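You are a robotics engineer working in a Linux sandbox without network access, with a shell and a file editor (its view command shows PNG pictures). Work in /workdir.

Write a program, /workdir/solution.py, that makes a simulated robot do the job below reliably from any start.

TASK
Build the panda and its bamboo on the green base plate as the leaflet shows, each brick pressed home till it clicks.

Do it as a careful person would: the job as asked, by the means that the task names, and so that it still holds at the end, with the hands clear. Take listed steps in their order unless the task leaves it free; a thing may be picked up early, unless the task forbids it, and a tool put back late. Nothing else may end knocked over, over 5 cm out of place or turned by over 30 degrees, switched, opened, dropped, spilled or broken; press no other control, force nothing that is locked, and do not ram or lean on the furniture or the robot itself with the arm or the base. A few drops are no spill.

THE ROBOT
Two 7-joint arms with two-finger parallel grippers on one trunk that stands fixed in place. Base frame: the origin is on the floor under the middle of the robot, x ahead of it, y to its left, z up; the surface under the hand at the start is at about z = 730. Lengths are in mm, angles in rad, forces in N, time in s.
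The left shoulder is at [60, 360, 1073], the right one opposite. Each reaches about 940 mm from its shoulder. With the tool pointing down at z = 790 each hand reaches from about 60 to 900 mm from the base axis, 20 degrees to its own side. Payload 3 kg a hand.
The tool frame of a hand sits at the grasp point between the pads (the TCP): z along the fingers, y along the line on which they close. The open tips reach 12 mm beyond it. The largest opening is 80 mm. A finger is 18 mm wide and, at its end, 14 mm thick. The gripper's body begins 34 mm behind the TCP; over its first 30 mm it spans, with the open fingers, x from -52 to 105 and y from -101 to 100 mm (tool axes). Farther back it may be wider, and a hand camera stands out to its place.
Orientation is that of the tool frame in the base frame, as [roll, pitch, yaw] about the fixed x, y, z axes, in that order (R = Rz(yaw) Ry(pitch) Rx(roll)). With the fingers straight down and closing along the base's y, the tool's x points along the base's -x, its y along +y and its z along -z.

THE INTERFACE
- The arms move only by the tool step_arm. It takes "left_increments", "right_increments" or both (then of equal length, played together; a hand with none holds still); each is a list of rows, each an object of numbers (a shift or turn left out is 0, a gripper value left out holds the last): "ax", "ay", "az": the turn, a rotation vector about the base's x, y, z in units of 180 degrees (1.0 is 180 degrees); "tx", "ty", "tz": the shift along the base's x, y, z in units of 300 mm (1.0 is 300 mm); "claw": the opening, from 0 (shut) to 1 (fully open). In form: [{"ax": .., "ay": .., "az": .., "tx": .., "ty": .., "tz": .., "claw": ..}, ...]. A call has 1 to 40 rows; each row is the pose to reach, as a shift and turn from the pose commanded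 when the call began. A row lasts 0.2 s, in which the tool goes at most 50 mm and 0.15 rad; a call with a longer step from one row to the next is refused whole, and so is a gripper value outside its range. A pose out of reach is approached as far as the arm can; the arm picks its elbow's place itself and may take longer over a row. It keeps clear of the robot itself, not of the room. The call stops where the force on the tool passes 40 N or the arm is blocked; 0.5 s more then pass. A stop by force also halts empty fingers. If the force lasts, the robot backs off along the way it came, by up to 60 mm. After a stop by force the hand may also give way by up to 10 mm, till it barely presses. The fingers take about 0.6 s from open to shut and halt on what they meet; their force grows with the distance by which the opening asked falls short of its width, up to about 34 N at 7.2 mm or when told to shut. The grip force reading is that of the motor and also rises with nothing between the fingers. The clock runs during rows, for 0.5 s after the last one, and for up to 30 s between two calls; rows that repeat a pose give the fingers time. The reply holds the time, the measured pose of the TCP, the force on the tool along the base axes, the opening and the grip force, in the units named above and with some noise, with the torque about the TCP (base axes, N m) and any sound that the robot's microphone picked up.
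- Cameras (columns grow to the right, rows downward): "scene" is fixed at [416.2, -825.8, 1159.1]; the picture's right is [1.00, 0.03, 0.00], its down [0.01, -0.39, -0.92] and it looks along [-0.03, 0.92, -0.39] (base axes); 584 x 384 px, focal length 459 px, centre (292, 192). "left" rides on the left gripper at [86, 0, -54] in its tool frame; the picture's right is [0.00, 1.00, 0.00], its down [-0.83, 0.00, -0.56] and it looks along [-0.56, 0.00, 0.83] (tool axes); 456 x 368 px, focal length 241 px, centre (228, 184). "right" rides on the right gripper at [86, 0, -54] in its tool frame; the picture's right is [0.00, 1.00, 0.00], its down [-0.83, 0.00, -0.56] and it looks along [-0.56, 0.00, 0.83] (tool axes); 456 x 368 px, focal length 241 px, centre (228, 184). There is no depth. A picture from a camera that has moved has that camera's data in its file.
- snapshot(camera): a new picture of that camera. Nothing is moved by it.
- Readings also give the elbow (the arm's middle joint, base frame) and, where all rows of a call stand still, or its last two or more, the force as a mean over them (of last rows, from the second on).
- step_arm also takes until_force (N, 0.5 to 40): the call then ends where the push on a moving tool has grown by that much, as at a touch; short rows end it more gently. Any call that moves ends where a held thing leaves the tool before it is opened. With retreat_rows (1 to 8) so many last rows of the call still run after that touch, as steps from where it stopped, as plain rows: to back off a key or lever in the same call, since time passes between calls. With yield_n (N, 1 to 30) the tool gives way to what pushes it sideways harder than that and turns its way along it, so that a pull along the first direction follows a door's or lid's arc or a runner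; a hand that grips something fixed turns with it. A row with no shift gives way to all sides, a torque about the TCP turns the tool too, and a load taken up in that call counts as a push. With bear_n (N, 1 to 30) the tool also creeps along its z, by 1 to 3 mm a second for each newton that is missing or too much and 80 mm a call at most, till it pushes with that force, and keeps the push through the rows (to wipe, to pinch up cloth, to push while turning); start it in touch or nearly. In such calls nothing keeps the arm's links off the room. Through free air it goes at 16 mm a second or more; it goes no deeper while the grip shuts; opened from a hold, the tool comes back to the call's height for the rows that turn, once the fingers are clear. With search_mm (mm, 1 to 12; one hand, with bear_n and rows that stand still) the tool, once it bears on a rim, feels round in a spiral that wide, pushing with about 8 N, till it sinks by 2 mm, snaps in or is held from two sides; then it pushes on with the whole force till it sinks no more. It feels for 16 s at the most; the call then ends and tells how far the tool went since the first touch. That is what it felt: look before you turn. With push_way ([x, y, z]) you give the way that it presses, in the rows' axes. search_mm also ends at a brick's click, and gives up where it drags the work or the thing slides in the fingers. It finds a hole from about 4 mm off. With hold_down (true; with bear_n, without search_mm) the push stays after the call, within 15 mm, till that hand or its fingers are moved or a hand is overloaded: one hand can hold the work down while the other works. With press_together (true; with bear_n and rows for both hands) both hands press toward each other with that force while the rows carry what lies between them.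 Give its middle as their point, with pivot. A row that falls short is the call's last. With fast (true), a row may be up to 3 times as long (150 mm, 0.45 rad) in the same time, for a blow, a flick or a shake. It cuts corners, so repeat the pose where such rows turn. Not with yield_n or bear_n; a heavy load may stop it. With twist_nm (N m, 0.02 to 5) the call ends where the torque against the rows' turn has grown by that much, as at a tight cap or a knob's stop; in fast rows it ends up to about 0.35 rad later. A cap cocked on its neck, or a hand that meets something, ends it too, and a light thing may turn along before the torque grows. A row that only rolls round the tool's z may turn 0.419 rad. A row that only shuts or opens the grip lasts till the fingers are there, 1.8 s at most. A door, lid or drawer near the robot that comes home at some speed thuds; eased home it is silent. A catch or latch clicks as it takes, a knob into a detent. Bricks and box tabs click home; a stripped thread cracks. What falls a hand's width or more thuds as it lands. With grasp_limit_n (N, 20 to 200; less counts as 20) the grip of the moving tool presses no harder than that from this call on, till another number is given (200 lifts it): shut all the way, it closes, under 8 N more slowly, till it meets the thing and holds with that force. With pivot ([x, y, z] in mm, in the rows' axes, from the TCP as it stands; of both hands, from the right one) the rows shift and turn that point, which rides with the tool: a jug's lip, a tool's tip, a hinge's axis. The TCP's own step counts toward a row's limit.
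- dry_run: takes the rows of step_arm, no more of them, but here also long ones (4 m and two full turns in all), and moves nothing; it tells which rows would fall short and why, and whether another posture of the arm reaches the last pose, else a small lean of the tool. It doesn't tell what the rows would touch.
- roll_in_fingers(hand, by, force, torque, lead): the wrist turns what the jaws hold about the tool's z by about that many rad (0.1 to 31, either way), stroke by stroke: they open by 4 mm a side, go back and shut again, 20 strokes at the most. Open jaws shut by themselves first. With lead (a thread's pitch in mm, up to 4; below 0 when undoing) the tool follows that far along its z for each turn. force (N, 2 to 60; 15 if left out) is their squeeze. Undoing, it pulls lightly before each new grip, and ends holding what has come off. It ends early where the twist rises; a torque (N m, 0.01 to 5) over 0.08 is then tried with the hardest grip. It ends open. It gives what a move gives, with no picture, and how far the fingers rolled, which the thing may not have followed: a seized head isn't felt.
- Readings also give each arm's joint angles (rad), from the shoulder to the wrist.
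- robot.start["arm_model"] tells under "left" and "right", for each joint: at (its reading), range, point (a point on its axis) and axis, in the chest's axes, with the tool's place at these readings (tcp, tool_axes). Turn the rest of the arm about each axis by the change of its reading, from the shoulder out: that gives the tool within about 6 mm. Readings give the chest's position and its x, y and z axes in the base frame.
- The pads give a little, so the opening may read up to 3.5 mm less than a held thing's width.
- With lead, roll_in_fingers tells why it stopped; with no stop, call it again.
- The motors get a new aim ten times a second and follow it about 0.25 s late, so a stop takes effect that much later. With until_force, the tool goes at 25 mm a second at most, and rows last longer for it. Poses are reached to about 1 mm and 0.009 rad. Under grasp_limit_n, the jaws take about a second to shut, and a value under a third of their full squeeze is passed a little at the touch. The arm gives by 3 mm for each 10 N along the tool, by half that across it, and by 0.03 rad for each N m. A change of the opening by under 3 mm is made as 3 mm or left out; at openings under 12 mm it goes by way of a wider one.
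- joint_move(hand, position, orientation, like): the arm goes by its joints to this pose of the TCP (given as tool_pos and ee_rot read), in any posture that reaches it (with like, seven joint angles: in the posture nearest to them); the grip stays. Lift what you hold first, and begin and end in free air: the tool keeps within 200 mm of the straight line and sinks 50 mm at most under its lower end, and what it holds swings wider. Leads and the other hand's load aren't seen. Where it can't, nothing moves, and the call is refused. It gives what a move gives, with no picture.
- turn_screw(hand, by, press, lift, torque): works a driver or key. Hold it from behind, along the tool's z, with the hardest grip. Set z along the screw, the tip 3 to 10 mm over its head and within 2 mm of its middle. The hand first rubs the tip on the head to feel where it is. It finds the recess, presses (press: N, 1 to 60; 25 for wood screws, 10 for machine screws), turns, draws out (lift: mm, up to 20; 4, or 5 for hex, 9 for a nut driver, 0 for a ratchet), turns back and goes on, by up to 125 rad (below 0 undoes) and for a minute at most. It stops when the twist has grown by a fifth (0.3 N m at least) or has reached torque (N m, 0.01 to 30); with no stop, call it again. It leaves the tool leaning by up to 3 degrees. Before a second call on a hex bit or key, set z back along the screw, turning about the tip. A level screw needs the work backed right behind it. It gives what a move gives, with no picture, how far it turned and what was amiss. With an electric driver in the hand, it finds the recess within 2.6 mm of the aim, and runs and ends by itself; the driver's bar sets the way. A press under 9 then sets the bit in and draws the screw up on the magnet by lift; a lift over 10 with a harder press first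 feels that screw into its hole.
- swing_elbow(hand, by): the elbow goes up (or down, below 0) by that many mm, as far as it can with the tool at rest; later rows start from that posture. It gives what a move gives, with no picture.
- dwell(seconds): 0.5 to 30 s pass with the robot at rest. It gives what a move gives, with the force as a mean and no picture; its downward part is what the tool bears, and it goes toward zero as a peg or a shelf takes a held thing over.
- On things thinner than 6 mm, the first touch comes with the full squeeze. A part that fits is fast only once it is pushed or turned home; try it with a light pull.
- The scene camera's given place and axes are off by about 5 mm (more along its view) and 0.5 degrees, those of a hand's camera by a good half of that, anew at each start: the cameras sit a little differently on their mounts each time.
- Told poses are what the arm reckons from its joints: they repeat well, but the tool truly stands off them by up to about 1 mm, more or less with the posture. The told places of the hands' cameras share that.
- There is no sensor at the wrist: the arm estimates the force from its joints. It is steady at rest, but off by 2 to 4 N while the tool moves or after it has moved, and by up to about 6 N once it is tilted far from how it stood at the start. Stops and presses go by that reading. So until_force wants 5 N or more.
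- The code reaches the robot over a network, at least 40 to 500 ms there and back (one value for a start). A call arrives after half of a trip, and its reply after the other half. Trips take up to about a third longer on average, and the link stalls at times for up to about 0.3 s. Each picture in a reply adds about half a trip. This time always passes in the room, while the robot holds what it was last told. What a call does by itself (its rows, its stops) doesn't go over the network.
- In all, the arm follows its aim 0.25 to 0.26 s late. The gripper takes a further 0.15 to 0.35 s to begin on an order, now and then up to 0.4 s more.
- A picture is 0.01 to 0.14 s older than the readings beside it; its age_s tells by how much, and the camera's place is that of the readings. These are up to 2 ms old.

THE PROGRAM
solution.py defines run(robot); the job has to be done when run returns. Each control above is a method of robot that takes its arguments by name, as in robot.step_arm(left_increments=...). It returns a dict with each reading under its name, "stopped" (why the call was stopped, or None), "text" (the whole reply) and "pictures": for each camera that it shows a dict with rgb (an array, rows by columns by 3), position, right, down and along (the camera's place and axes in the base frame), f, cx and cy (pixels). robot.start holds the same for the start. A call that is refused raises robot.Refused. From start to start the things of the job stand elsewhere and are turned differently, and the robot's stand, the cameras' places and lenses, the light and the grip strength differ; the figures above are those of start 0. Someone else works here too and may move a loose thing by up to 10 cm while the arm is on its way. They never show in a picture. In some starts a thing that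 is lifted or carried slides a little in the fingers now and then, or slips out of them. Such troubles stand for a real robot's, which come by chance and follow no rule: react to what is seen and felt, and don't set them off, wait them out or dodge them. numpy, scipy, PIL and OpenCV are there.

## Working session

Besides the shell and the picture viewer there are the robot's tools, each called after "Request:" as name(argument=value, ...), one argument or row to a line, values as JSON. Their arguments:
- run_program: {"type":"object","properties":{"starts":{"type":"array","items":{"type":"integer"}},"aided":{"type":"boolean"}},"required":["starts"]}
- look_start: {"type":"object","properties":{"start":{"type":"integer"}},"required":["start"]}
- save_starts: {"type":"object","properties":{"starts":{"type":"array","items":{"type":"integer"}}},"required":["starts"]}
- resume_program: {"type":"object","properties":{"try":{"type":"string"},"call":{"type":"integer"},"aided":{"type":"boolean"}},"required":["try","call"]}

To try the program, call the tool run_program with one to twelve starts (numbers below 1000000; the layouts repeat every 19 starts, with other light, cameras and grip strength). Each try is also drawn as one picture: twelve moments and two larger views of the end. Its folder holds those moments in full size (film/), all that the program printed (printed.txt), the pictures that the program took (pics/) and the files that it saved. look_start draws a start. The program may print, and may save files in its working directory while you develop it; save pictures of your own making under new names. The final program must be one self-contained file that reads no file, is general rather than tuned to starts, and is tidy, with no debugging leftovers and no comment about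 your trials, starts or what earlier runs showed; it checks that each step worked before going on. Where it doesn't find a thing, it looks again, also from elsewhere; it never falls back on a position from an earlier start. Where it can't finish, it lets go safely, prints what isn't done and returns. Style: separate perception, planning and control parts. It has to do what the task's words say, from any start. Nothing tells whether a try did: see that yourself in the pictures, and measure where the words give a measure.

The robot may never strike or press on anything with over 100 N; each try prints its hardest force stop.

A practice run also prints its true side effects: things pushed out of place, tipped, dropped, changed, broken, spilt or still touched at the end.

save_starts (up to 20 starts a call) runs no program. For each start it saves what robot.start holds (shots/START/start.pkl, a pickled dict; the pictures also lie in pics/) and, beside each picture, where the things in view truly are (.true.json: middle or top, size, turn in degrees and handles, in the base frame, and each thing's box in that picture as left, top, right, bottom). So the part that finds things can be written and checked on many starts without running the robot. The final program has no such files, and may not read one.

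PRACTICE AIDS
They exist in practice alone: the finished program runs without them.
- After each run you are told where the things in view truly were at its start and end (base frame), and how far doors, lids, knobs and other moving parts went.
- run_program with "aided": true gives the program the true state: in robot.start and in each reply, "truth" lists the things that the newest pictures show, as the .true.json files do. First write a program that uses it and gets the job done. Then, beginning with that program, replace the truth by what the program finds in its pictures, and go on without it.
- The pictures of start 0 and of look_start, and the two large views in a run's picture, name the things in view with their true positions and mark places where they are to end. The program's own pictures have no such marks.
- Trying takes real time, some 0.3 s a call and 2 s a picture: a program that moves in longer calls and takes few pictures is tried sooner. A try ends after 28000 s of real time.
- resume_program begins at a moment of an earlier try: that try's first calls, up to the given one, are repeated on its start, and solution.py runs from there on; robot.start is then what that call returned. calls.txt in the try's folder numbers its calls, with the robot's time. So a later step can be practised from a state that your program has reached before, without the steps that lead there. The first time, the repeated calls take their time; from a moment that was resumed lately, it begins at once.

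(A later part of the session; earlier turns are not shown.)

Request:
run_program(
  starts=[61,62,63,64,65,66,67,68,69,70,71,72],
)

```text
start 61: the program ran to its end; ended at 836 s after 440 calls; force stops 0; side effects: none; picture: runs/034_start61/film.png
truly, at the start (base frame, mm): green base plate middle [554.0, -77.0, 741.0], turned 103.0 degrees; white two-by-two brick middle [579.0, 445.0, 742.0], turned 88.0 degrees; black two-by-four brick middle [489.0, 117.0, 748.0], turned 7.0 degrees; black two-by-four brick middle [705.0, 43.0, 748.0], turned -41.0 degrees; white two-by-two building plate middle [617.0, 206.0, 741.0], turned -114.0 degrees; white two-by-two building plate middle [522.0, 301.0, 741.0], turned -168.0 degrees; white two-by-four brick middle [744.0, 380.0, 747.0], turned -96.0 degrees; black two-by-six brick middle [710.0, -153.0, 748.0], turned 92.0 degrees; white two-by-six brick middle [417.0, -260.0, 748.0], turned -19.0 degrees; white two-by-two brick middle [583.0, -389.0, 748.0], turned -132.0 degrees; black one-by-two brick middle [415.0, 397.0, 748.0], turned -45.0 degrees; black one-by-two brick middle [608.0, 128.0, 748.0], turned -55.0 degrees; white one-by-two brick middle [669.0, -56.0, 748.0], turned 46.0 degrees; white one-by-two brick middle [401.0, 291.0, 748.0], turned -2.0 degrees; white two-by-six brick middle [691.0, -341.0, 748.0], turned -14.0 degrees; black two-by-two brick middle [387.0, -60.0, 748.0], turned 114.0 degrees
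truly, at the end (base frame, mm): green base plate middle [559.0, -131.0, 741.0], turned 101.0 degrees; black two-by-four brick middle [559.0, -131.0, 754.0], turned 11.0 degrees; black two-by-four brick middle [546.0, -69.0, 754.0], turned 11.0 degrees; white two-by-two building plate middle [530.0, -72.0, 767.0], turned -79.0 degrees; white two-by-two building plate middle [543.0, -135.0, 767.0], turned -169.0 degrees; white two-by-four brick middle [568.0, -97.0, 773.0], turned -79.0 degrees; black two-by-six brick middle [568.0, -97.0, 793.0], turned 101.0 degrees; white two-by-six brick middle [568.0, -97.0, 812.0], turned -79.0 degrees; white one-by-two brick middle [576.0, -136.0, 831.0], turned 11.0 degrees; white two-by-six brick middle [568.0, -97.0, 850.0], turned 101.0 degrees; black two-by-two brick middle [562.0, -66.0, 870.0], turned 101.0 degrees; black two-by-two brick middle [574.0, -128.0, 869.0], turned 11.0 degrees; green two-by-two brick middle [555.0, -197.0, 754.0], turned 101.0 degrees; yellow two-by-two brick middle [555.0, -197.0, 773.0], turned -169.0 degrees; green two-by-two brick middle [556.0, -197.0, 793.0], turned -79.0 degrees; yellow sock middle [605.0, 544.0, 755.0], its own corners (two of the hem, then the upper outer ends) [[627.0, 572.0, 737.0], [598.0, 496.0, 738.0], [611.0, 497.0, 746.0], [549.0, 519.0, 752.0]], the middle of its top edge [602.0, 570.0, 762.0], 31% lying open

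start 62: the program ran to its end; ended at 597 s after 383 calls; force stops 0; side effects: none; picture: runs/034_start62/film.png
truly, at the start (base frame, mm): green base plate middle [432.0, 101.0, 741.0], turned 91.0 degrees; white two-by-two brick middle [370.0, 580.0, 742.0], turned 18.0 degrees; black two-by-four brick middle [570.0, 122.0, 748.0], turned 150.0 degrees; black two-by-four brick middle [520.0, 14.0, 748.0], turned 108.0 degrees; white two-by-two building plate middle [335.0, 276.0, 741.0], turned 148.0 degrees; white two-by-two building plate middle [398.0, 339.0, 741.0], turned 42.0 degrees; white two-by-four brick middle [652.0, 393.0, 746.0], turned -145.0 degrees; black two-by-six brick middle [439.0, -53.0, 748.0], turned 94.0 degrees; white two-by-six brick middle [520.0, -177.0, 748.0], turned 99.0 degrees; white two-by-two brick middle [296.0, -161.0, 748.0], turned 87.0 degrees; black one-by-two brick middle [330.0, 478.0, 748.0], turned -45.0 degrees; black one-by-two brick middle [316.0, 135.0, 748.0], turned 48.0 degrees; white one-by-two brick middle [630.0, -149.0, 748.0], turned 135.0 degrees; white one-by-two brick middle [432.0, 550.0, 742.0], turned 167.0 degrees; white two-by-six brick middle [575.0, -276.0, 748.0], turned 152.0 degrees; black two-by-two brick middle [461.0, -146.0, 748.0], turned 161.0 degrees
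truly, at the end (base frame, mm): green base plate middle [425.0, 101.0, 741.0], turned 91.0 degrees; white two-by-two brick middle [410.0, 69.0, 831.0], turned -89.0 degrees; black two-by-four brick middle [425.0, 101.0, 754.0], turned -179.0 degrees; black two-by-four brick middle [427.0, 37.0, 754.0], turned -179.0 degrees; white two-by-two building plate middle [443.0, 37.0, 767.0], turned -179.0 degrees; white two-by-two building plate middle [442.0, 101.0, 767.0], turned 1.0 degrees; white two-by-four brick middle [410.0, 69.0, 773.0], turned 91.0 degrees; black two-by-six brick middle [410.0, 69.0, 793.0], turned 91.0 degrees; white two-by-six brick middle [410.0, 69.0, 812.0], turned 91.0 degrees; white two-by-two brick middle [410.0, 69.0, 754.0], turned 91.0 degrees; white one-by-two brick middle [409.0, 109.0, 831.0], turned 1.0 degrees; white two-by-six brick middle [410.0, 69.0, 850.0], turned -89.0 degrees; black two-by-two brick middle [411.0, 37.0, 869.0], turned -179.0 degrees; black two-by-two brick middle [409.0, 101.0, 869.0], turned -179.0 degrees; green two-by-two brick middle [440.0, 165.0, 754.0], turned 91.0 degrees; yellow two-by-two brick middle [440.0, 165.0, 773.0], turned -179.0 degrees

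start 63: the program ran to its end; ended at 745 s after 422 calls; force stops 0; side effects: none; picture: runs/034_start63/film.png
truly, at the start (base frame, mm): green base plate middle [662.0, 30.0, 741.0], turned 179.0 degrees; white two-by-two brick middle [549.0, 480.0, 746.0], turned 20.0 degrees; black two-by-four brick middle [474.0, 181.0, 748.0], turned -79.0 degrees; black two-by-four brick middle [694.0, -87.0, 748.0], turned 75.0 degrees; white two-by-two building plate middle [650.0, 156.0, 741.0], turned 26.0 degrees; white two-by-two building plate middle [646.0, 295.0, 741.0], turned -6.0 degrees; white two-by-four brick middle [715.0, 453.0, 748.0], turned 9.0 degrees; black two-by-six brick middle [514.0, -188.0, 748.0], turned -145.0 degrees; white two-by-six brick middle [487.0, -292.0, 748.0], turned 81.0 degrees; white two-by-two brick middle [609.0, -331.0, 748.0], turned -23.0 degrees; black one-by-two brick middle [500.0, 404.0, 748.0], turned 110.0 degrees; black one-by-two brick middle [440.0, 479.0, 746.0], turned 121.0 degrees; white one-by-two brick middle [751.0, -235.0, 748.0], turned 155.0 degrees; white one-by-two brick middle [660.0, 361.0, 748.0], turned 147.0 degrees; white two-by-six brick middle [759.0, -333.0, 748.0], turned 103.0 degrees; black two-by-two brick middle [794.0, 104.0, 747.0], turned -8.0 degrees
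truly, at the end (base frame, mm): green base plate middle [658.0, 30.0, 741.0], turned 179.0 degrees; white two-by-two brick middle [690.0, 14.0, 831.0], turned -1.0 degrees; black two-by-four brick middle [658.0, 30.0, 754.0], turned -91.0 degrees; black two-by-four brick middle [722.0, 29.0, 754.0], turned 89.0 degrees; white two-by-two building plate middle [723.0, 45.0, 767.0], turned -1.0 degrees; white two-by-two building plate middle [659.0, 46.0, 767.0], turned -1.0 degrees; white two-by-four brick middle [690.0, 14.0, 773.0], turned -1.0 degrees; black two-by-six brick middle [690.0, 14.0, 793.0], turned 179.0 degrees; white two-by-six brick middle [690.0, 14.0, 812.0], turned 179.0 degrees; white two-by-two brick middle [690.0, 14.0, 754.0], turned -1.0 degrees; black one-by-two brick middle [714.0, 13.0, 831.0], turned 89.0 degrees; black one-by-two brick middle [666.0, 14.0, 831.0], turned 89.0 degrees; white one-by-two brick middle [730.0, 13.0, 831.0], turned 89.0 degrees; white one-by-two brick middle [650.0, 14.0, 831.0], turned 89.0 degrees; white two-by-six brick middle [690.0, 14.0, 850.0], turned 179.0 degrees; black two-by-two brick middle [722.0, 13.0, 870.0], turned -1.0 degrees

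start 64: the program ran to its end; ended at 765 s after 499 calls; force stops 0; side effects: none; picture: runs/034_start64/film.png
truly, at the start (base frame, mm): green base plate middle [580.0, -132.0, 741.0], turned -90.0 degrees; white two-by-two brick middle [614.0, 393.0, 748.0], turned 158.0 degrees; black two-by-four brick middle [563.0, 131.0, 748.0], turned -143.0 degrees; black two-by-four brick middle [721.0, -132.0, 748.0], turned -118.0 degrees; white two-by-two building plate middle [669.0, -20.0, 741.0], turned -30.0 degrees; white two-by-two building plate middle [593.0, 267.0, 741.0], turned 55.0 degrees; white two-by-four brick middle [768.0, 356.0, 745.0], turned -140.0 degrees; black two-by-six brick middle [447.0, 69.0, 748.0], turned -50.0 degrees; white two-by-six brick middle [442.0, -367.0, 748.0], turned 125.0 degrees; white two-by-two brick middle [563.0, -318.0, 748.0], turned 120.0 degrees; black one-by-two brick middle [401.0, 339.0, 748.0], turned -12.0 degrees; black one-by-two brick middle [746.0, 136.0, 746.0], turned 142.0 degrees; white one-by-two brick middle [413.0, -22.0, 748.0], turned -13.0 degrees; white one-by-two brick middle [523.0, 442.0, 742.0], turned 8.0 degrees; white two-by-six brick middle [700.0, -402.0, 748.0], turned 175.0 degrees; black two-by-two brick middle [422.0, -230.0, 748.0], turned 158.0 degrees
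truly, at the end (base frame, mm): green base plate middle [571.0, -130.0, 741.0], turned -91.0 degrees; black two-by-four brick middle [571.0, -130.0, 754.0], turned 179.0 degrees; black two-by-four brick middle [570.0, -194.0, 754.0], turned -1.0 degrees; white two-by-two building plate middle [586.0, -194.0, 767.0], turned -1.0 degrees; white two-by-two building plate middle [587.0, -130.0, 767.0], turned 89.0 degrees; white two-by-four brick middle [554.0, -162.0, 773.0], turned 89.0 degrees; black two-by-six brick middle [554.0, -162.0, 793.0], turned -91.0 degrees; white two-by-six brick middle [554.0, -162.0, 812.0], turned 89.0 degrees; white two-by-two brick middle [554.0, -162.0, 754.0], turned 89.0 degrees; black one-by-two brick middle [554.0, -186.0, 831.0], turned -1.0 degrees; white one-by-two brick middle [553.0, -202.0, 831.0], turned -1.0 degrees; white one-by-two brick middle [555.0, -122.0, 831.0], turned -1.0 degrees; white two-by-six brick middle [554.0, -162.0, 850.0], turned -91.0 degrees; black two-by-two brick middle [553.0, -194.0, 869.0], turned 179.0 degrees; black two-by-two brick middle [555.0, -130.0, 869.0], turned -91.0 degrees; green two-by-two brick middle [588.0, -66.0, 754.0], turned 179.0 degrees

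start 65: the program ran to its end; ended at 760 s after 467 calls; force stops 0; side effects: none; picture: runs/034_start65/film.png
truly, at the start (base frame, mm): green base plate middle [438.0, -213.0, 741.0], turned -176.0 degrees; white two-by-two brick middle [471.0, 218.0, 748.0], turned 134.0 degrees; black two-by-four brick middle [614.0, 103.0, 748.0], turned -120.0 degrees; black two-by-four brick middle [610.0, -273.0, 748.0], turned -29.0 degrees; white two-by-two building plate middle [583.0, 30.0, 741.0], turned -4.0 degrees; white two-by-two building plate middle [400.0, 318.0, 741.0], turned -154.0 degrees; white two-by-four brick middle [532.0, 377.0, 747.0], turned 144.0 degrees; black two-by-six brick middle [566.0, -179.0, 748.0], turned -76.0 degrees; white two-by-six brick middle [416.0, -435.0, 748.0], turned -1.0 degrees; white two-by-two brick middle [499.0, -459.0, 748.0], turned 81.0 degrees; black one-by-two brick middle [319.0, 203.0, 748.0], turned -126.0 degrees; black one-by-two brick middle [433.0, 109.0, 748.0], turned 172.0 degrees; white one-by-two brick middle [304.0, -248.0, 748.0], turned 11.0 degrees; white one-by-two brick middle [322.0, 345.0, 748.0], turned -167.0 degrees; white two-by-six brick middle [607.0, -437.0, 748.0], turned -55.0 degrees; black two-by-two brick middle [597.0, -17.0, 748.0], turned 97.0 degrees
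truly, at the end (base frame, mm): green base plate middle [433.0, -209.0, 741.0], turned -174.0 degrees; white two-by-two brick middle [400.0, -197.0, 831.0], turned -174.0 degrees; black two-by-four brick middle [433.0, -209.0, 754.0], turned -84.0 degrees; black two-by-four brick middle [370.0, -216.0, 754.0], turned 96.0 degrees; white two-by-two building plate middle [371.0, -232.0, 767.0], turned 6.0 degrees; white two-by-two building plate middle [435.0, -225.0, 767.0], turned -174.0 degrees; white two-by-four brick middle [400.0, -197.0, 773.0], turned -174.0 degrees; black two-by-six brick middle [400.0, -197.0, 792.0], turned -174.0 degrees; white two-by-six brick middle [400.0, -197.0, 812.0], turned 6.0 degrees; white two-by-two brick middle [400.0, -197.0, 754.0], turned 96.0 degrees; black one-by-two brick middle [424.0, -194.0, 831.0], turned -84.0 degrees; black one-by-two brick middle [376.0, -199.0, 831.0], turned 96.0 degrees; white one-by-two brick middle [440.0, -192.0, 831.0], turned 96.0 degrees; white one-by-two brick middle [360.0, -201.0, 831.0], turned 96.0 degrees; white two-by-six brick middle [400.0, -196.0, 850.0], turned 6.0 degrees; black two-by-two brick middle [368.0, -200.0, 869.0], turned -174.0 degrees

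start 66: the program ran to its end; ended at 800 s after 443 calls; force stops 0; side effects: none; picture: runs/034_start66/film.png
truly, at the start (base frame, mm): green base plate middle [409.0, -72.0, 741.0], turned -105.0 degrees; white two-by-two brick middle [462.0, 490.0, 745.0], turned -105.0 degrees; black two-by-four brick middle [488.0, 196.0, 748.0], turned 129.0 degrees; black two-by-four brick middle [294.0, 2.0, 748.0], turned -179.0 degrees; white two-by-two building plate middle [561.0, 221.0, 741.0], turned 2.0 degrees; white two-by-two building plate middle [391.0, 487.0, 739.0], turned -140.0 degrees; white two-by-four brick middle [531.0, 432.0, 748.0], turned -153.0 degrees; black two-by-six brick middle [589.0, -52.0, 748.0], turned -69.0 degrees; white two-by-six brick middle [319.0, -244.0, 748.0], turned 76.0 degrees; white two-by-two brick middle [382.0, -334.0, 748.0], turned -159.0 degrees; black one-by-two brick middle [247.0, 447.0, 748.0], turned 122.0 degrees; black one-by-two brick middle [539.0, 132.0, 748.0], turned -161.0 degrees; white one-by-two brick middle [520.0, -141.0, 748.0], turned 37.0 degrees; white one-by-two brick middle [268.0, 379.0, 748.0], turned -120.0 degrees; white two-by-six brick middle [530.0, -295.0, 748.0], turned -94.0 degrees; black two-by-two brick middle [546.0, 88.0, 748.0], turned 5.0 degrees
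truly, at the end (base frame, mm): green base plate middle [401.0, -72.0, 741.0], turned -104.0 degrees; white two-by-two brick middle [378.0, -99.0, 831.0], turned 166.0 degrees; black two-by-four brick middle [401.0, -72.0, 754.0], turned 166.0 degrees; black two-by-four brick middle [385.0, -134.0, 754.0], turned 166.0 degrees; white two-by-two building plate middle [400.0, -138.0, 767.0], turned 76.0 degrees; white two-by-two building plate middle [416.0, -76.0, 767.0], turned 166.0 degrees; white two-by-four brick middle [377.0, -99.0, 773.0], turned -104.0 degrees; black two-by-six brick middle [377.0, -99.0, 792.0], turned -104.0 degrees; white two-by-six brick middle [377.0, -99.0, 812.0], turned 76.0 degrees; white two-by-two brick middle [377.0, -99.0, 754.0], turned 166.0 degrees; white two-by-six brick middle [378.0, -99.0, 850.0], turned -104.0 degrees; black two-by-two brick middle [370.0, -130.0, 869.0], turned 76.0 degrees; black two-by-two brick middle [386.0, -68.0, 869.0], turned 166.0 degrees; green two-by-two brick middle [432.0, -14.0, 754.0], turned -104.0 degrees; yellow two-by-two brick middle [432.0, -14.0, 773.0], turned 165.0 degrees; green two-by-two brick middle [432.0, -14.0, 793.0], turned -14.0 degrees

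start 67: the program ran to its end; ended at 848 s after 492 calls; force stops 1, the hardest at 40 N; side effects: none; picture: runs/034_start67/film.png
truly, at the start (base frame, mm): green base plate middle [480.0, -123.0, 741.0], turned 1.0 degrees; white two-by-two brick middle [522.0, 306.0, 748.0], turned 36.0 degrees; black two-by-four brick middle [535.0, 106.0, 748.0], turned 79.0 degrees; black two-by-four brick middle [686.0, -321.0, 748.0], turned -89.0 degrees; white two-by-two building plate middle [751.0, 139.0, 739.0], turned -109.0 degrees; white two-by-two building plate middle [607.0, 317.0, 741.0], turned -149.0 degrees; white two-by-four brick middle [732.0, 213.0, 748.0], turned -113.0 degrees; black two-by-six brick middle [528.0, -310.0, 748.0], turned -89.0 degrees; white two-by-six brick middle [473.0, -490.0, 748.0], turned -179.0 degrees; white two-by-two brick middle [569.0, -438.0, 748.0], turned 174.0 degrees; black one-by-two brick middle [552.0, 253.0, 748.0], turned -60.0 degrees; black one-by-two brick middle [385.0, 19.0, 748.0], turned 120.0 degrees; white one-by-two brick middle [722.0, -216.0, 748.0], turned -37.0 degrees; white one-by-two brick middle [406.0, 317.0, 748.0], turned 144.0 degrees; white two-by-six brick middle [723.0, -491.0, 748.0], turned 81.0 degrees; black two-by-two brick middle [649.0, -192.0, 748.0], turned -25.0 degrees
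truly, at the end (base frame, mm): green base plate middle [470.0, -122.0, 741.0], turned -1.0 degrees; black two-by-four brick middle [406.0, -121.0, 754.0], turned 89.0 degrees; black two-by-four brick middle [470.0, -122.0, 754.0], turned -91.0 degrees; white two-by-two building plate middle [406.0, -137.0, 767.0], turned 179.0 degrees; white two-by-two building plate middle [470.0, -138.0, 767.0], turned 179.0 degrees; white two-by-four brick middle [438.0, -106.0, 773.0], turned 179.0 degrees; black two-by-six brick middle [438.0, -106.0, 792.0], turned -1.0 degrees; white two-by-six brick middle [438.0, -106.0, 812.0], turned 179.0 degrees; white two-by-six brick middle [438.0, -106.0, 850.0], turned -1.0 degrees; black two-by-two brick middle [406.0, -105.0, 869.0], turned 0.0 degrees; black two-by-two brick middle [470.0, -106.0, 869.0], turned -91.0 degrees; green two-by-two brick middle [534.0, -139.0, 754.0], turned 89.0 degrees; yellow two-by-two brick middle [534.0, -139.0, 773.0], turned 89.0 degrees; green two-by-two brick middle [534.0, -139.0, 793.0], turned -1.0 degrees; yellow sock middle [611.0, 522.0, 753.0], its own corners (two of the hem, then the upper outer ends) [[680.0, 525.0, 740.0], [587.0, 551.0, 756.0], [593.0, 515.0, 736.0], [588.0, 474.0, 738.0]], the middle of its top edge [644.0, 512.0, 767.0], 32% lying open; yellow sock middle [605.0, 444.0, 755.0], its own corners (two of the hem, then the upper outer ends) [[626.0, 473.0, 737.0], [597.0, 396.0, 738.0], [611.0, 397.0, 746.0], [549.0, 419.0, 752.0]], the middle of its top edge [602.0, 471.0, 762.0], 31% lying open

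start 68: the program ran to its end; ended at 720 s after 477 calls; force stops 0; side effects: none; picture: runs/034_start68/film.png
truly, at the start (base frame, mm): green base plate middle [405.0, 86.0, 741.0], turned 91.0 degrees; black two-by-four brick middle [571.0, 181.0, 748.0], turned -6.0 degrees; black two-by-four brick middle [556.0, -2.0, 748.0], turned -106.0 degrees; white two-by-two building plate middle [492.0, 209.0, 741.0], turned -112.0 degrees; white two-by-two building plate middle [428.0, 376.0, 741.0], turned -65.0 degrees; white two-by-four brick middle [524.0, 500.0, 748.0], turned -30.0 degrees; black two-by-six brick middle [432.0, -62.0, 748.0], turned -116.0 degrees; white two-by-six brick middle [361.0, -209.0, 748.0], turned 178.0 degrees; white two-by-two brick middle [445.0, -279.0, 748.0], turned 20.0 degrees; black one-by-two brick middle [296.0, 86.0, 748.0], turned -14.0 degrees; white one-by-two brick middle [293.0, 201.0, 748.0], turned -137.0 degrees; white one-by-two brick middle [240.0, 383.0, 748.0], turned 180.0 degrees; white two-by-six brick middle [539.0, -243.0, 748.0], turned 157.0 degrees; black two-by-two brick middle [601.0, 75.0, 746.0], turned -56.0 degrees; black two-by-two brick middle [451.0, 504.0, 748.0], turned -33.0 degrees; green two-by-two brick middle [600.0, -123.0, 746.0], turned 141.0 degrees
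truly, at the end (base frame, mm): green base plate middle [398.0, 84.0, 741.0], turned 93.0 degrees; white two-by-two brick middle [384.0, 52.0, 831.0], turned 92.0 degrees; black two-by-four brick middle [398.0, 85.0, 754.0], turned 3.0 degrees; black two-by-four brick middle [401.0, 21.0, 754.0], turned 2.0 degrees; white two-by-two building plate middle [417.0, 21.0, 767.0], turned -87.0 degrees; white two-by-two building plate middle [414.0, 85.0, 767.0], turned -87.0 degrees; white two-by-four brick middle [383.0, 52.0, 773.0], turned -88.0 degrees; black two-by-six brick middle [383.0, 52.0, 792.0], turned -88.0 degrees; white two-by-six brick middle [384.0, 52.0, 812.0], turned 92.0 degrees; white two-by-two brick middle [383.0, 52.0, 754.0], turned 2.0 degrees; white two-by-six brick middle [384.0, 52.0, 850.0], turned 92.0 degrees; black two-by-two brick middle [382.0, 84.0, 869.0], turned -88.0 degrees; black two-by-two brick middle [385.0, 20.0, 869.0], turned -88.0 degrees; green two-by-two brick middle [411.0, 149.0, 793.0], turned -177.0 degrees; yellow two-by-two brick middle [411.0, 149.0, 773.0], turned -177.0 degrees; green two-by-two brick middle [411.0, 149.0, 754.0], turned -87.0 degrees

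start 69: the program ran to its end; ended at 889 s after 506 calls; force stops 0; side effects: none; picture: runs/034_start69/film.png
truly, at the start (base frame, mm): green base plate middle [471.0, -137.0, 741.0], turned -167.0 degrees; white two-by-two brick middle [449.0, 375.0, 747.0], turned 48.0 degrees; black two-by-four brick middle [650.0, -69.0, 748.0], turned -88.0 degrees; black two-by-four brick middle [727.0, -223.0, 748.0], turned -1.0 degrees; white two-by-two building plate middle [709.0, 169.0, 741.0], turned -13.0 degrees; white two-by-two building plate middle [541.0, 377.0, 740.0], turned -100.0 degrees; white two-by-four brick middle [694.0, 270.0, 748.0], turned 132.0 degrees; black two-by-six brick middle [448.0, 4.0, 748.0], turned 97.0 degrees; white two-by-six brick middle [512.0, -301.0, 748.0], turned -63.0 degrees; white two-by-two brick middle [496.0, -437.0, 748.0], turned -88.0 degrees; black one-by-two brick middle [569.0, 194.0, 748.0], turned -11.0 degrees; black one-by-two brick middle [737.0, 115.0, 748.0], turned 125.0 degrees; white one-by-two brick middle [397.0, 106.0, 748.0], turned 173.0 degrees; white one-by-two brick middle [392.0, 262.0, 748.0], turned -57.0 degrees; white two-by-six brick middle [670.0, -459.0, 748.0], turned -119.0 degrees; black two-by-two brick middle [411.0, -249.0, 748.0], turned 36.0 degrees
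truly, at the end (base frame, mm): green base plate middle [460.0, -133.0, 741.0], turned -167.0 degrees; black two-by-four brick middle [398.0, -147.0, 754.0], turned -77.0 degrees; black two-by-four brick middle [460.0, -133.0, 754.0], turned -77.0 degrees; white two-by-two building plate middle [401.0, -163.0, 767.0], turned 13.0 degrees; white two-by-two building plate middle [464.0, -148.0, 767.0], turned -167.0 degrees; white two-by-four brick middle [425.0, -124.0, 773.0], turned 13.0 degrees; black two-by-six brick middle [425.0, -124.0, 792.0], turned 13.0 degrees; white two-by-six brick middle [425.0, -124.0, 812.0], turned 13.0 degrees; white one-by-two brick middle [386.0, -134.0, 831.0], turned 103.0 degrees; white two-by-six brick middle [425.0, -124.0, 850.0], turned -167.0 degrees; black two-by-two brick middle [394.0, -131.0, 869.0], turned 13.0 degrees; black two-by-two brick middle [456.0, -117.0, 869.0], turned 13.0 degrees; green two-by-two brick middle [526.0, -133.0, 793.0], turned 14.0 degrees; yellow two-by-two brick middle [526.0, -133.0, 773.0], turned 104.0 degrees; green two-by-two brick middle [526.0, -133.0, 754.0], turned 14.0 degrees; yellow sock middle [605.0, 494.0, 755.0], its own corners (two of the hem, then the upper outer ends) [[626.0, 523.0, 737.0], [597.0, 446.0, 738.0], [611.0, 447.0, 746.0], [549.0, 469.0, 752.0]], the middle of its top edge [602.0, 521.0, 762.0], 31% lying open

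start 70: the program ran to its end; ended at 722 s after 467 calls; force stops 0; side effects: none; picture: runs/034_start70/film.png
truly, at the start (base frame, mm): green base plate middle [515.0, 146.0, 741.0], turned 70.0 degrees; white two-by-two brick middle [599.0, 518.0, 746.0], turned 123.0 degrees; black two-by-four brick middle [729.0, 263.0, 748.0], turned -27.0 degrees; black two-by-four brick middle [678.0, 27.0, 748.0], turned 134.0 degrees; white two-by-two building plate middle [640.0, 306.0, 741.0], turned 18.0 degrees; white two-by-two building plate middle [614.0, 444.0, 741.0], turned 26.0 degrees; white two-by-four brick middle [744.0, 497.0, 748.0], turned 0.0 degrees; black two-by-six brick middle [704.0, 112.0, 748.0], turned 4.0 degrees; white two-by-six brick middle [523.0, -305.0, 748.0], turned 85.0 degrees; white two-by-two brick middle [439.0, -266.0, 748.0], turned 165.0 degrees; black one-by-two brick middle [521.0, 457.0, 748.0], turned -142.0 degrees; black one-by-two brick middle [595.0, 288.0, 748.0], turned -106.0 degrees; white one-by-two brick middle [380.0, 86.0, 747.0], turned 145.0 degrees; white one-by-two brick middle [478.0, 349.0, 748.0], turned -176.0 degrees; white two-by-six brick middle [690.0, -267.0, 748.0], turned 2.0 degrees; black two-by-two brick middle [655.0, 195.0, 748.0], turned -153.0 degrees
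truly, at the end (base frame, mm): green base plate middle [507.0, 153.0, 741.0], turned 74.0 degrees; white two-by-two brick middle [482.0, 127.0, 831.0], turned -106.0 degrees; black two-by-four brick middle [507.0, 153.0, 754.0], turned -16.0 degrees; black two-by-four brick middle [489.0, 92.0, 754.0], turned 164.0 degrees; white two-by-two building plate middle [505.0, 87.0, 767.0], turned -15.0 degrees; white two-by-two building plate middle [522.0, 149.0, 767.0], turned 74.0 degrees; white two-by-four brick middle [482.0, 127.0, 773.0], turned -106.0 degrees; black two-by-six brick middle [482.0, 127.0, 793.0], turned -106.0 degrees; white two-by-six brick middle [482.0, 127.0, 850.0], turned 74.0 degrees; white one-by-two brick middle [471.0, 88.0, 831.0], turned 164.0 degrees; white two-by-six brick middle [482.0, 127.0, 812.0], turned 74.0 degrees; black two-by-two brick middle [474.0, 96.0, 869.0], turned 164.0 degrees; black two-by-two brick middle [491.0, 157.0, 869.0], turned 164.0 degrees; green two-by-two brick middle [539.0, 210.0, 754.0], turned 75.0 degrees; yellow two-by-two brick middle [539.0, 210.0, 773.0], turned -105.0 degrees; green two-by-two brick middle [539.0, 210.0, 793.0], turned -105.0 degrees

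start 71: the program ran to its end; ended at 808 s after 415 calls; force stops 1, the hardest at 40 N; side effects: none; picture: runs/034_start71/film.png
truly, at the start (base frame, mm): green base plate middle [600.0, -48.0, 741.0], turned -80.0 degrees; white two-by-two brick middle [622.0, 428.0, 746.0], turned 111.0 degrees; black two-by-four brick middle [485.0, 157.0, 748.0], turned 123.0 degrees; black two-by-four brick middle [740.0, 133.0, 748.0], turned 33.0 degrees; white two-by-two building plate middle [607.0, 166.0, 741.0], turned -36.0 degrees; white two-by-two building plate middle [629.0, 273.0, 741.0], turned 152.0 degrees; white two-by-four brick middle [763.0, 274.0, 748.0], turned 66.0 degrees; black two-by-six brick middle [747.0, -88.0, 748.0], turned 125.0 degrees; white two-by-six brick middle [484.0, -363.0, 748.0], turned 101.0 degrees; white two-by-two brick middle [592.0, -401.0, 748.0], turned 109.0 degrees; black one-by-two brick middle [483.0, 269.0, 748.0], turned -173.0 degrees; black one-by-two brick middle [449.0, -121.0, 748.0], turned -30.0 degrees; white one-by-two brick middle [562.0, 110.0, 748.0], turned 2.0 degrees; white one-by-two brick middle [473.0, 472.0, 742.0], turned 98.0 degrees; white two-by-six brick middle [720.0, -355.0, 748.0], turned 114.0 degrees; black two-by-two brick middle [753.0, 28.0, 748.0], turned 167.0 degrees
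truly, at the end (base frame, mm): green base plate middle [590.0, -41.0, 741.0], turned -78.0 degrees; black two-by-four brick middle [603.0, -104.0, 754.0], turned 12.0 degrees; white two-by-two building plate middle [619.0, -101.0, 767.0], turned 12.0 degrees; white two-by-two building plate middle [606.0, -38.0, 767.0], turned -168.0 degrees; white two-by-four brick middle [581.0, -76.0, 773.0], turned 102.0 degrees; black two-by-six brick middle [581.0, -76.0, 793.0], turned 102.0 degrees; white two-by-six brick middle [581.0, -76.0, 850.0], turned 102.0 degrees; white two-by-six brick middle [581.0, -76.0, 812.0], turned 102.0 degrees; black two-by-two brick middle [587.0, -107.0, 870.0], turned -168.0 degrees; black two-by-two brick middle [574.0, -45.0, 869.0], turned -78.0 degrees; green two-by-two brick middle [593.0, 25.0, 754.0], turned -168.0 degrees; yellow two-by-two brick middle [593.0, 25.0, 773.0], turned -78.0 degrees; green two-by-two brick middle [593.0, 25.0, 793.0], turned 11.0 degrees; yellow sock middle [655.0, 544.0, 755.0], its own corners (two of the hem, then the upper outer ends) [[677.0, 572.0, 737.0], [648.0, 496.0, 738.0], [661.0, 497.0, 746.0], [599.0, 519.0, 752.0]], the middle of its top edge [652.0, 570.0, 762.0], 31% lying open; yellow sock middle [661.0, 621.0, 753.0], its own corners (two of the hem, then the upper outer ends) [[731.0, 625.0, 740.0], [637.0, 651.0, 756.0], [643.0, 614.0, 736.0], [638.0, 574.0, 738.0]], the middle of its top edge [694.0, 612.0, 767.0], 32% lying open; blue sock tray middle [660.0, 575.0, 750.0], turned 90.0 degrees

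start 72: the program ran to its end; ended at 734 s after 464 calls; force stops 0; side effects: none; picture: runs/034_start72/film.png
truly, at the start (base frame, mm): green base plate middle [417.0, 97.0, 741.0], turned -116.0 degrees; white two-by-two brick middle [354.0, 363.0, 748.0], turned -106.0 degrees; black two-by-four brick middle [503.0, -99.0, 748.0], turned 101.0 degrees; black two-by-four brick middle [617.0, -167.0, 748.0], turned -27.0 degrees; white two-by-two building plate middle [690.0, 44.0, 741.0], turned 10.0 degrees; white two-by-two building plate middle [481.0, 406.0, 741.0], turned -88.0 degrees; white two-by-four brick middle [683.0, 293.0, 748.0], turned -130.0 degrees; black two-by-six brick middle [397.0, -95.0, 748.0], turned -161.0 degrees; white two-by-six brick middle [371.0, -273.0, 748.0], turned 101.0 degrees; white two-by-two brick middle [555.0, -270.0, 748.0], turned 127.0 degrees; black one-by-two brick middle [444.0, 347.0, 748.0], turned 103.0 degrees; black one-by-two brick middle [642.0, 228.0, 748.0], turned -174.0 degrees; white one-by-two brick middle [679.0, -151.0, 748.0], turned -78.0 degrees; white one-by-two brick middle [355.0, 435.0, 742.0], turned 148.0 degrees; white two-by-six brick middle [631.0, -359.0, 748.0], turned 78.0 degrees; black two-by-two brick middle [563.0, 76.0, 748.0], turned 105.0 degrees
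truly, at the end (base frame, mm): green base plate middle [410.0, 109.0, 741.0], turned -116.0 degrees; black two-by-four brick middle [382.0, 51.0, 754.0], turned -26.0 degrees; black two-by-four brick middle [410.0, 109.0, 754.0], turned -26.0 degrees; white two-by-two building plate middle [396.0, 44.0, 767.0], turned -26.0 degrees; white two-by-two building plate middle [424.0, 102.0, 767.0], turned 154.0 degrees; white two-by-four brick middle [381.0, 87.0, 773.0], turned -116.0 degrees; black two-by-six brick middle [381.0, 87.0, 793.0], turned -116.0 degrees; white two-by-six brick middle [382.0, 87.0, 812.0], turned 64.0 degrees; white two-by-two brick middle [382.0, 87.0, 831.0], turned 154.0 degrees; white two-by-six brick middle [382.0, 87.0, 850.0], turned 64.0 degrees; black two-by-two brick middle [396.0, 116.0, 869.0], turned 64.0 degrees; black two-by-two brick middle [368.0, 58.0, 869.0], turned 64.0 degrees; green two-by-two brick middle [452.0, 160.0, 754.0], turned -116.0 degrees; yellow two-by-two brick middle [452.0, 160.0, 773.0], turned -26.0 degrees; green two-by-two brick middle [452.0, 160.0, 793.0], turned -26.0 degrees; yellow sock middle [555.0, 544.0, 755.0], its own corners (two of the hem, then the upper outer ends) [[577.0, 572.0, 737.0], [548.0, 496.0, 738.0], [561.0, 497.0, 746.0], [499.0, 519.0, 752.0]], the middle of its top edge [552.0, 570.0, 762.0], 31% lying open
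```

```bash
cd /workdir; ./st 034; ./net 034; cat runs/034_*/printed.txt; grep -h SHORT runs/034_*/log.txt
```

```text
034_start61
 0 W2x2 SHUTIN R-reloc down R CLICK p(-0.2 -0.2 0.5) 61s
 9 B1x2 L CLICK p(-0.4 0.4 -0.2) POP CLICK k[9]0.0 34s
17 O2x2 L p(0.4 0.4 4.3) HANGF p(-0.7 1.2 3.9) HANGF CLICK p(0.6 -0.4 0.4) 53s
18 G2x2 R CLICK p(0.2 -0.4 0) LEAN[0 -0] 35s
19 E2x2
034_start62
13 W2x6 R p(-0 0.1 3) r2.8 r2 r1.4 r0.9 slid(0.7 -0.4 33.9) CLICK k[13]0.2 40s
18 G2x2 L CLICK p(-0.8 -0.2 0) LEAN[0 0.1] 24s
19 E2x2
034_start63
10 B1x2 L-reloc down L CLICK, POP p(-0.6 -0.1 0.3) CLICK k[10]-0.2 52s
14 B2x2 L-reloc down L p(-1.1 -0 4.1) HANGF p(-2.4 0.3 4.2) HANGF CLICK p(0.6 0.1 0.6) 64s
18 G2x2 R CLICK p(0.1 -0.3 0.5) LEAN[0.1 -0.1] 32s
19 E2x2
034_start64
 0 W2x2 R p(-0.9 -0.5 4.3) HANGF p(-1 -0.6 3.8) HANGF p(0.4 -0.4 3.3) HANGF p(-0.2 0.5 3.4) HANGF p(-0.4 -1.2 4) HANGF p(-3 0 4) HANGF p(2.1 -0.5 4.2) HANGF down R p(0.3 -0.1 0.7) CLICK k[0]0.1 122s
 5 W2x2p L slid(0.2 -3.3 -0.1) down L slid(-0.1 -2 -0) p(0.3 0.2 0.5) CLICK k[5]-0.2 45s
10 B1x2 L-reloc down L LEAN[-0.8 0.1] CLICK p(-0.4 0 0.4) 36s
18 G2x2 R p(-0.1 -0.4 3.8) HANGF p(-1 0 4.3) HANGF p(1 -0 4.1) HANGF CLICK p(-1.1 1 0) LEAN[-0.1 -0.3] 56s
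19 E2x2
034_start65
 4 W2x2p L slid(-0.2 -3 0.1) down L slid(0 -1.7 -0.1) p(0.8 -0 0.8) CLICK k[4]0.1 47s
 9 B1x2 R NONE EXT L slid(0 -1.4 -0) CLICK, POP p(0.5 0.2 0.3) CLICK k[9]-0.1 63s
11 W1x2 L POP slid(0.2 -1.4 0) CLICK p(0.6 0.5 -0.5) k[11]0.1 LEAN[-0 -0] k[11]-0.1 CLICK k[10]0.1 63s
17 O2x2 L-reloc down L p(1 -0.1 4.2) HANGF p(-0.7 -0.5 4.3) HANGF p(1.7 0.4 4.4) HANGF CLICK p(0.2 0.7 -0.1) 73s
18 G2x2 L CLICK p(0.5 0.4 0.1) LEAN[0 0] 29s
19 E2x2
034_start66
 3 W2x4 L p(-0.7 -0.2 4) r4.2 r4.1 r4.1 r3.9 slid(0.6 -0.4 29.6) HANGF CLICK p(-0.5 -0.4 0.1) 42s
10 B1x2 L LEAN[0.8 -0] CLICK p(-0.9 0.5 0) 26s
17 O2x2 L p(-1.2 -0.8 4.8) HANGF p(-2.1 -0.6 4.7) HANGF p(-0.1 0.6 4.2) HANGF p(-0.9 0.3 4.5) HANGF p(-1.5 -0.7 4.6) HANGF p(-2.5 0.2 4.3) HANGF CLICK p(0.8 -0.4 0.8) 83s
18 G2x2 L p(-0.3 -0.1 5.2) HANGF p(-1.1 -0.4 5) HANGF p(0.7 0.2 4.7) HANGF p(0 1 4.8) HANGF CLICK p(0.6 -0.3 0.1) LEAN[0 0] 65s
19 E2x2
034_start67
 8 W2x2 L slid(-0.4 -1.6 0.1) p(-1.1 -0.1 4.4) HANGF p(-2 0.5 4.1) HANGF CLICK p(0.6 0.4 0.1) 43s
 9 B1x2 L slid(1.5 -1.6 58) p(1 -0.4 4) HANGF p(-0.3 0.1 4.4) slid(5.1 6 322.8) CLICK k[9]-0.1 42s
10 B1x2 L LEAN[-0.7 0.6] CLICK p(-0.4 0.5 -0.3) 20s
11 W1x2 R CLICK p(0.4 -0.1 1.2) POP CLICK k[11]-0.1 39s
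13 W2x6 R-reloc down R slid(-0.6 -1.2 0.1) p(-0.2 -0.5 2.4) r1.8 r0.8 POP POP CLICK k k k[13]0.0 LEAN[0 -0] k k k[13]-0.1 114s
15 B2x2 L p(-2.1 0.2 3.4) HANGF p(-2.5 0.6 3.8) HANGF CLICK p(-0.3 -0.2 0.1) 46s
18 G2x2 R CLICK p(-0 -0.5 -0) LEAN[0 0.1] 34s
19 E2x2
034_start68
 2 B2x4 R p(-0.4 -0.2 3.7) r3.5 r2.6 r2.7 r1.4 slid(1 -2.8 47.4) HANGF down R CLICK p(0.3 -0.5 -0.5) 51s
10 B1x2 L-reloc down L LEAN[-0.7 0.1] CLICK p(-0.4 0.2 -0.1) 36s
14 B2x2 L slid(0.2 -1.4 0.1) p(-1.7 0.3 3.7) HANGF p(-1.9 0.5 3.7) HANGF p(0.6 0.2 3.7) HANGF p(-1.5 1.1 4.2) HANGF p(-1.1 -1.5 4.1) HANGF p(-2.8 -0.3 4.2) HANGF p(1.4 -0.2 4) HANGF down L CLICK p(0.1 0.7 -0) 93s
18 G2x2 R-reloc down L slid(-0.3 -1.7 0) CLICK p(-0.5 0 -0.1) LEAN[-0 0] 53s
19 E2x2
034_start69
 2 B2x4 R-reloc down R p(-0.5 0.4 4.5) r4.5 r4.5 r4.5 r4.3 HANGF p(-1.4 0.3 4.3) r4.6 r4.3 r4.5 r4.4 HANGF CLICK p(1.7 -0.5 0.6) 78s
 3 W2x4 L p(-0 -0.2 4.5) r4.2 r4.5 r4.2 r4.4 HANGF p(-0.9 -0.7 4.6) r4.5 r4.5 r4.3 r4.3 HANGF p(1.5 0.2 4.4) r4.3 r4.5 r4.2 r4.4 HANGF p(0.6 0.1 4.4) r2.8 r0.4 CLICK 84s
 5 W2x2p L-reloc down L slid(-0.1 -2.1 0.1) p(1 0 0.4) CLICK POP, CLICK, POP, CLICK k[5]-0.1 56s
 9 B1x2 L CLICK p(0.8 1 -0.1) POP CLICK k[9]-0.2 33s
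16 G2x2 R p(0.8 0.2 3.2) HANGF p(-0 -0.4 4.3) HANGF p(1.3 1 4.3) HANGF p(0.3 1.5 4.2) HANGF p(1 -1.2 4.2) HANGF p(-0.6 0.3 4.3) HANGF p(2.7 0.3 4.7) HANGF down R CLICK p(0.3 -0.5 -0.2) 116s
18 G2x2 R CLICK p(0.3 0.1 0.6) LEAN[-0.1 -0] 28s
19 E2x2
034_start70
 0 W2x2 SHUTIN R-reloc down R p(0.2 0.1 0.5) CLICK k[0]0.4 68s
13 W2x6 R p(-1 -0.2 4.3) r4.1 r4.1 r4 r3.8 HANGF p(-1.4 -0.1 4.1) r4 r3.8 r3.8 r3.7 HANGF p(0.7 0.7 4.3) r3 r2.7 r2.3 r1.7 CLICK k[13]0.4 70s
17 O2x2 L p(-0.7 0.3 3.9) HANGF p(-0.6 -0.4 4.9) HANGF p(0.1 -1 4.7) HANGF p(-0.5 0.9 4.7) HANGF p(-0.2 -1 4.8) HANGF p(-2.2 0.1 4.8) HANGF CLICK p(1.6 0.2 0.9) 64s
18 G2x2 L p(0.5 -0.1 2.9) HANGF CLICK p(-0.6 0 0.1) LEAN[-0.1 -0.1] 34s
19 E2x2
034_start71
 4 W2x2p L slid(-0.1 -3 -0) down L slid(-0.1 -2.2 -0) p(0.5 -0.1 1) CLICK k[4]-0.0 54s
11 W1x2 L POP p(-0.2 -0.3 4.3) HANGF CLICK p(-0.4 0.2 0.4) k[11]0.0 LEAN[0 0] k[11]-0.2 CLICK k[10]-0.2 74s
17 O2x2 L p(-0.7 -0.9 4) HANGF p(-1.4 -0.1 4.2) HANGF CLICK p(0.3 -0.2 -0.3) 49s
18 G2x2 L CLICK p(-0.2 -0.1 -0) LEAN[0 0.1] 28s
19 E2x2
034_start72
 4 W2x2p L slid(-0.2 -1.5 0.1) p(0.6 0.3 3.8) HANGF p(-1 0.7 4) HANGF p(1.8 0.5 0.1) CLICK k[4]-0.1 49s
 9 B1x2 L p(0.6 0.4 0.5) slid(15.2 0.9 -0) CLICK k[9]0.0 35s
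12 W1x2 L-reloc down L p(0.5 -0.5 3.6) HANGF slid(-0.2 0.7 42) p(-1.1 0.2 -0.4) CLICK k[12]0.0 55s
13 W2x6 R p(-0.3 0.2 3.5) r3.2 r2.5 r2.1 r1.4 slid(-0.6 -0.1 -26) CLICK k[13]0.8 41s
15 B2x2 L p(0.2 -1.4 4.2) HANGF p(-0.6 -1.4 4.2) HANGF CLICK p(1.7 0.5 0.1) 37s
17 O2x2 L L p(-0.4 0.2 4.5) HANGF p(-1.6 0.8 4.3) HANGF CLICK p(1.3 -0.1 0.2) 45s
18 G2x2 R down L CLICK p(0.3 0.4 0.4) LEAN[-0 0] 55s
19 E2x2
034_start61 . . . . . . . . . . . . . . . . . . . . pops 1
034_start62 . . . . . . . . . . . . . . . . . . . . pops 0
034_start63 . . . . . . . . . . . . . . . . . . . . pops 1
034_start64 . . . . . . . . . . . . . . . . . . . . pops 0
034_start65 . . . . . . . . . . . . . . . . . . . . pops 2
034_start66 . . . . . . . . . . . . . . . . . . . . pops 0
034_start67 . . . . . . . . . . . . . . -2 -2 -2 -2 -2 -2 pops 3
034_start68 . . . . . . . . . . . . . . . . . . . . pops 0
034_start69 . . . . . . . . . . . . . . . . . . . . pops 3
034_start70 . . . . . . . . . . . . . . . . . . . . pops 0
034_start71 . . . . . . . . . . . . . . . . . . . . pops 1
034_start72 . . . . . . . . . . . . . . . . . . . . pops 0
```

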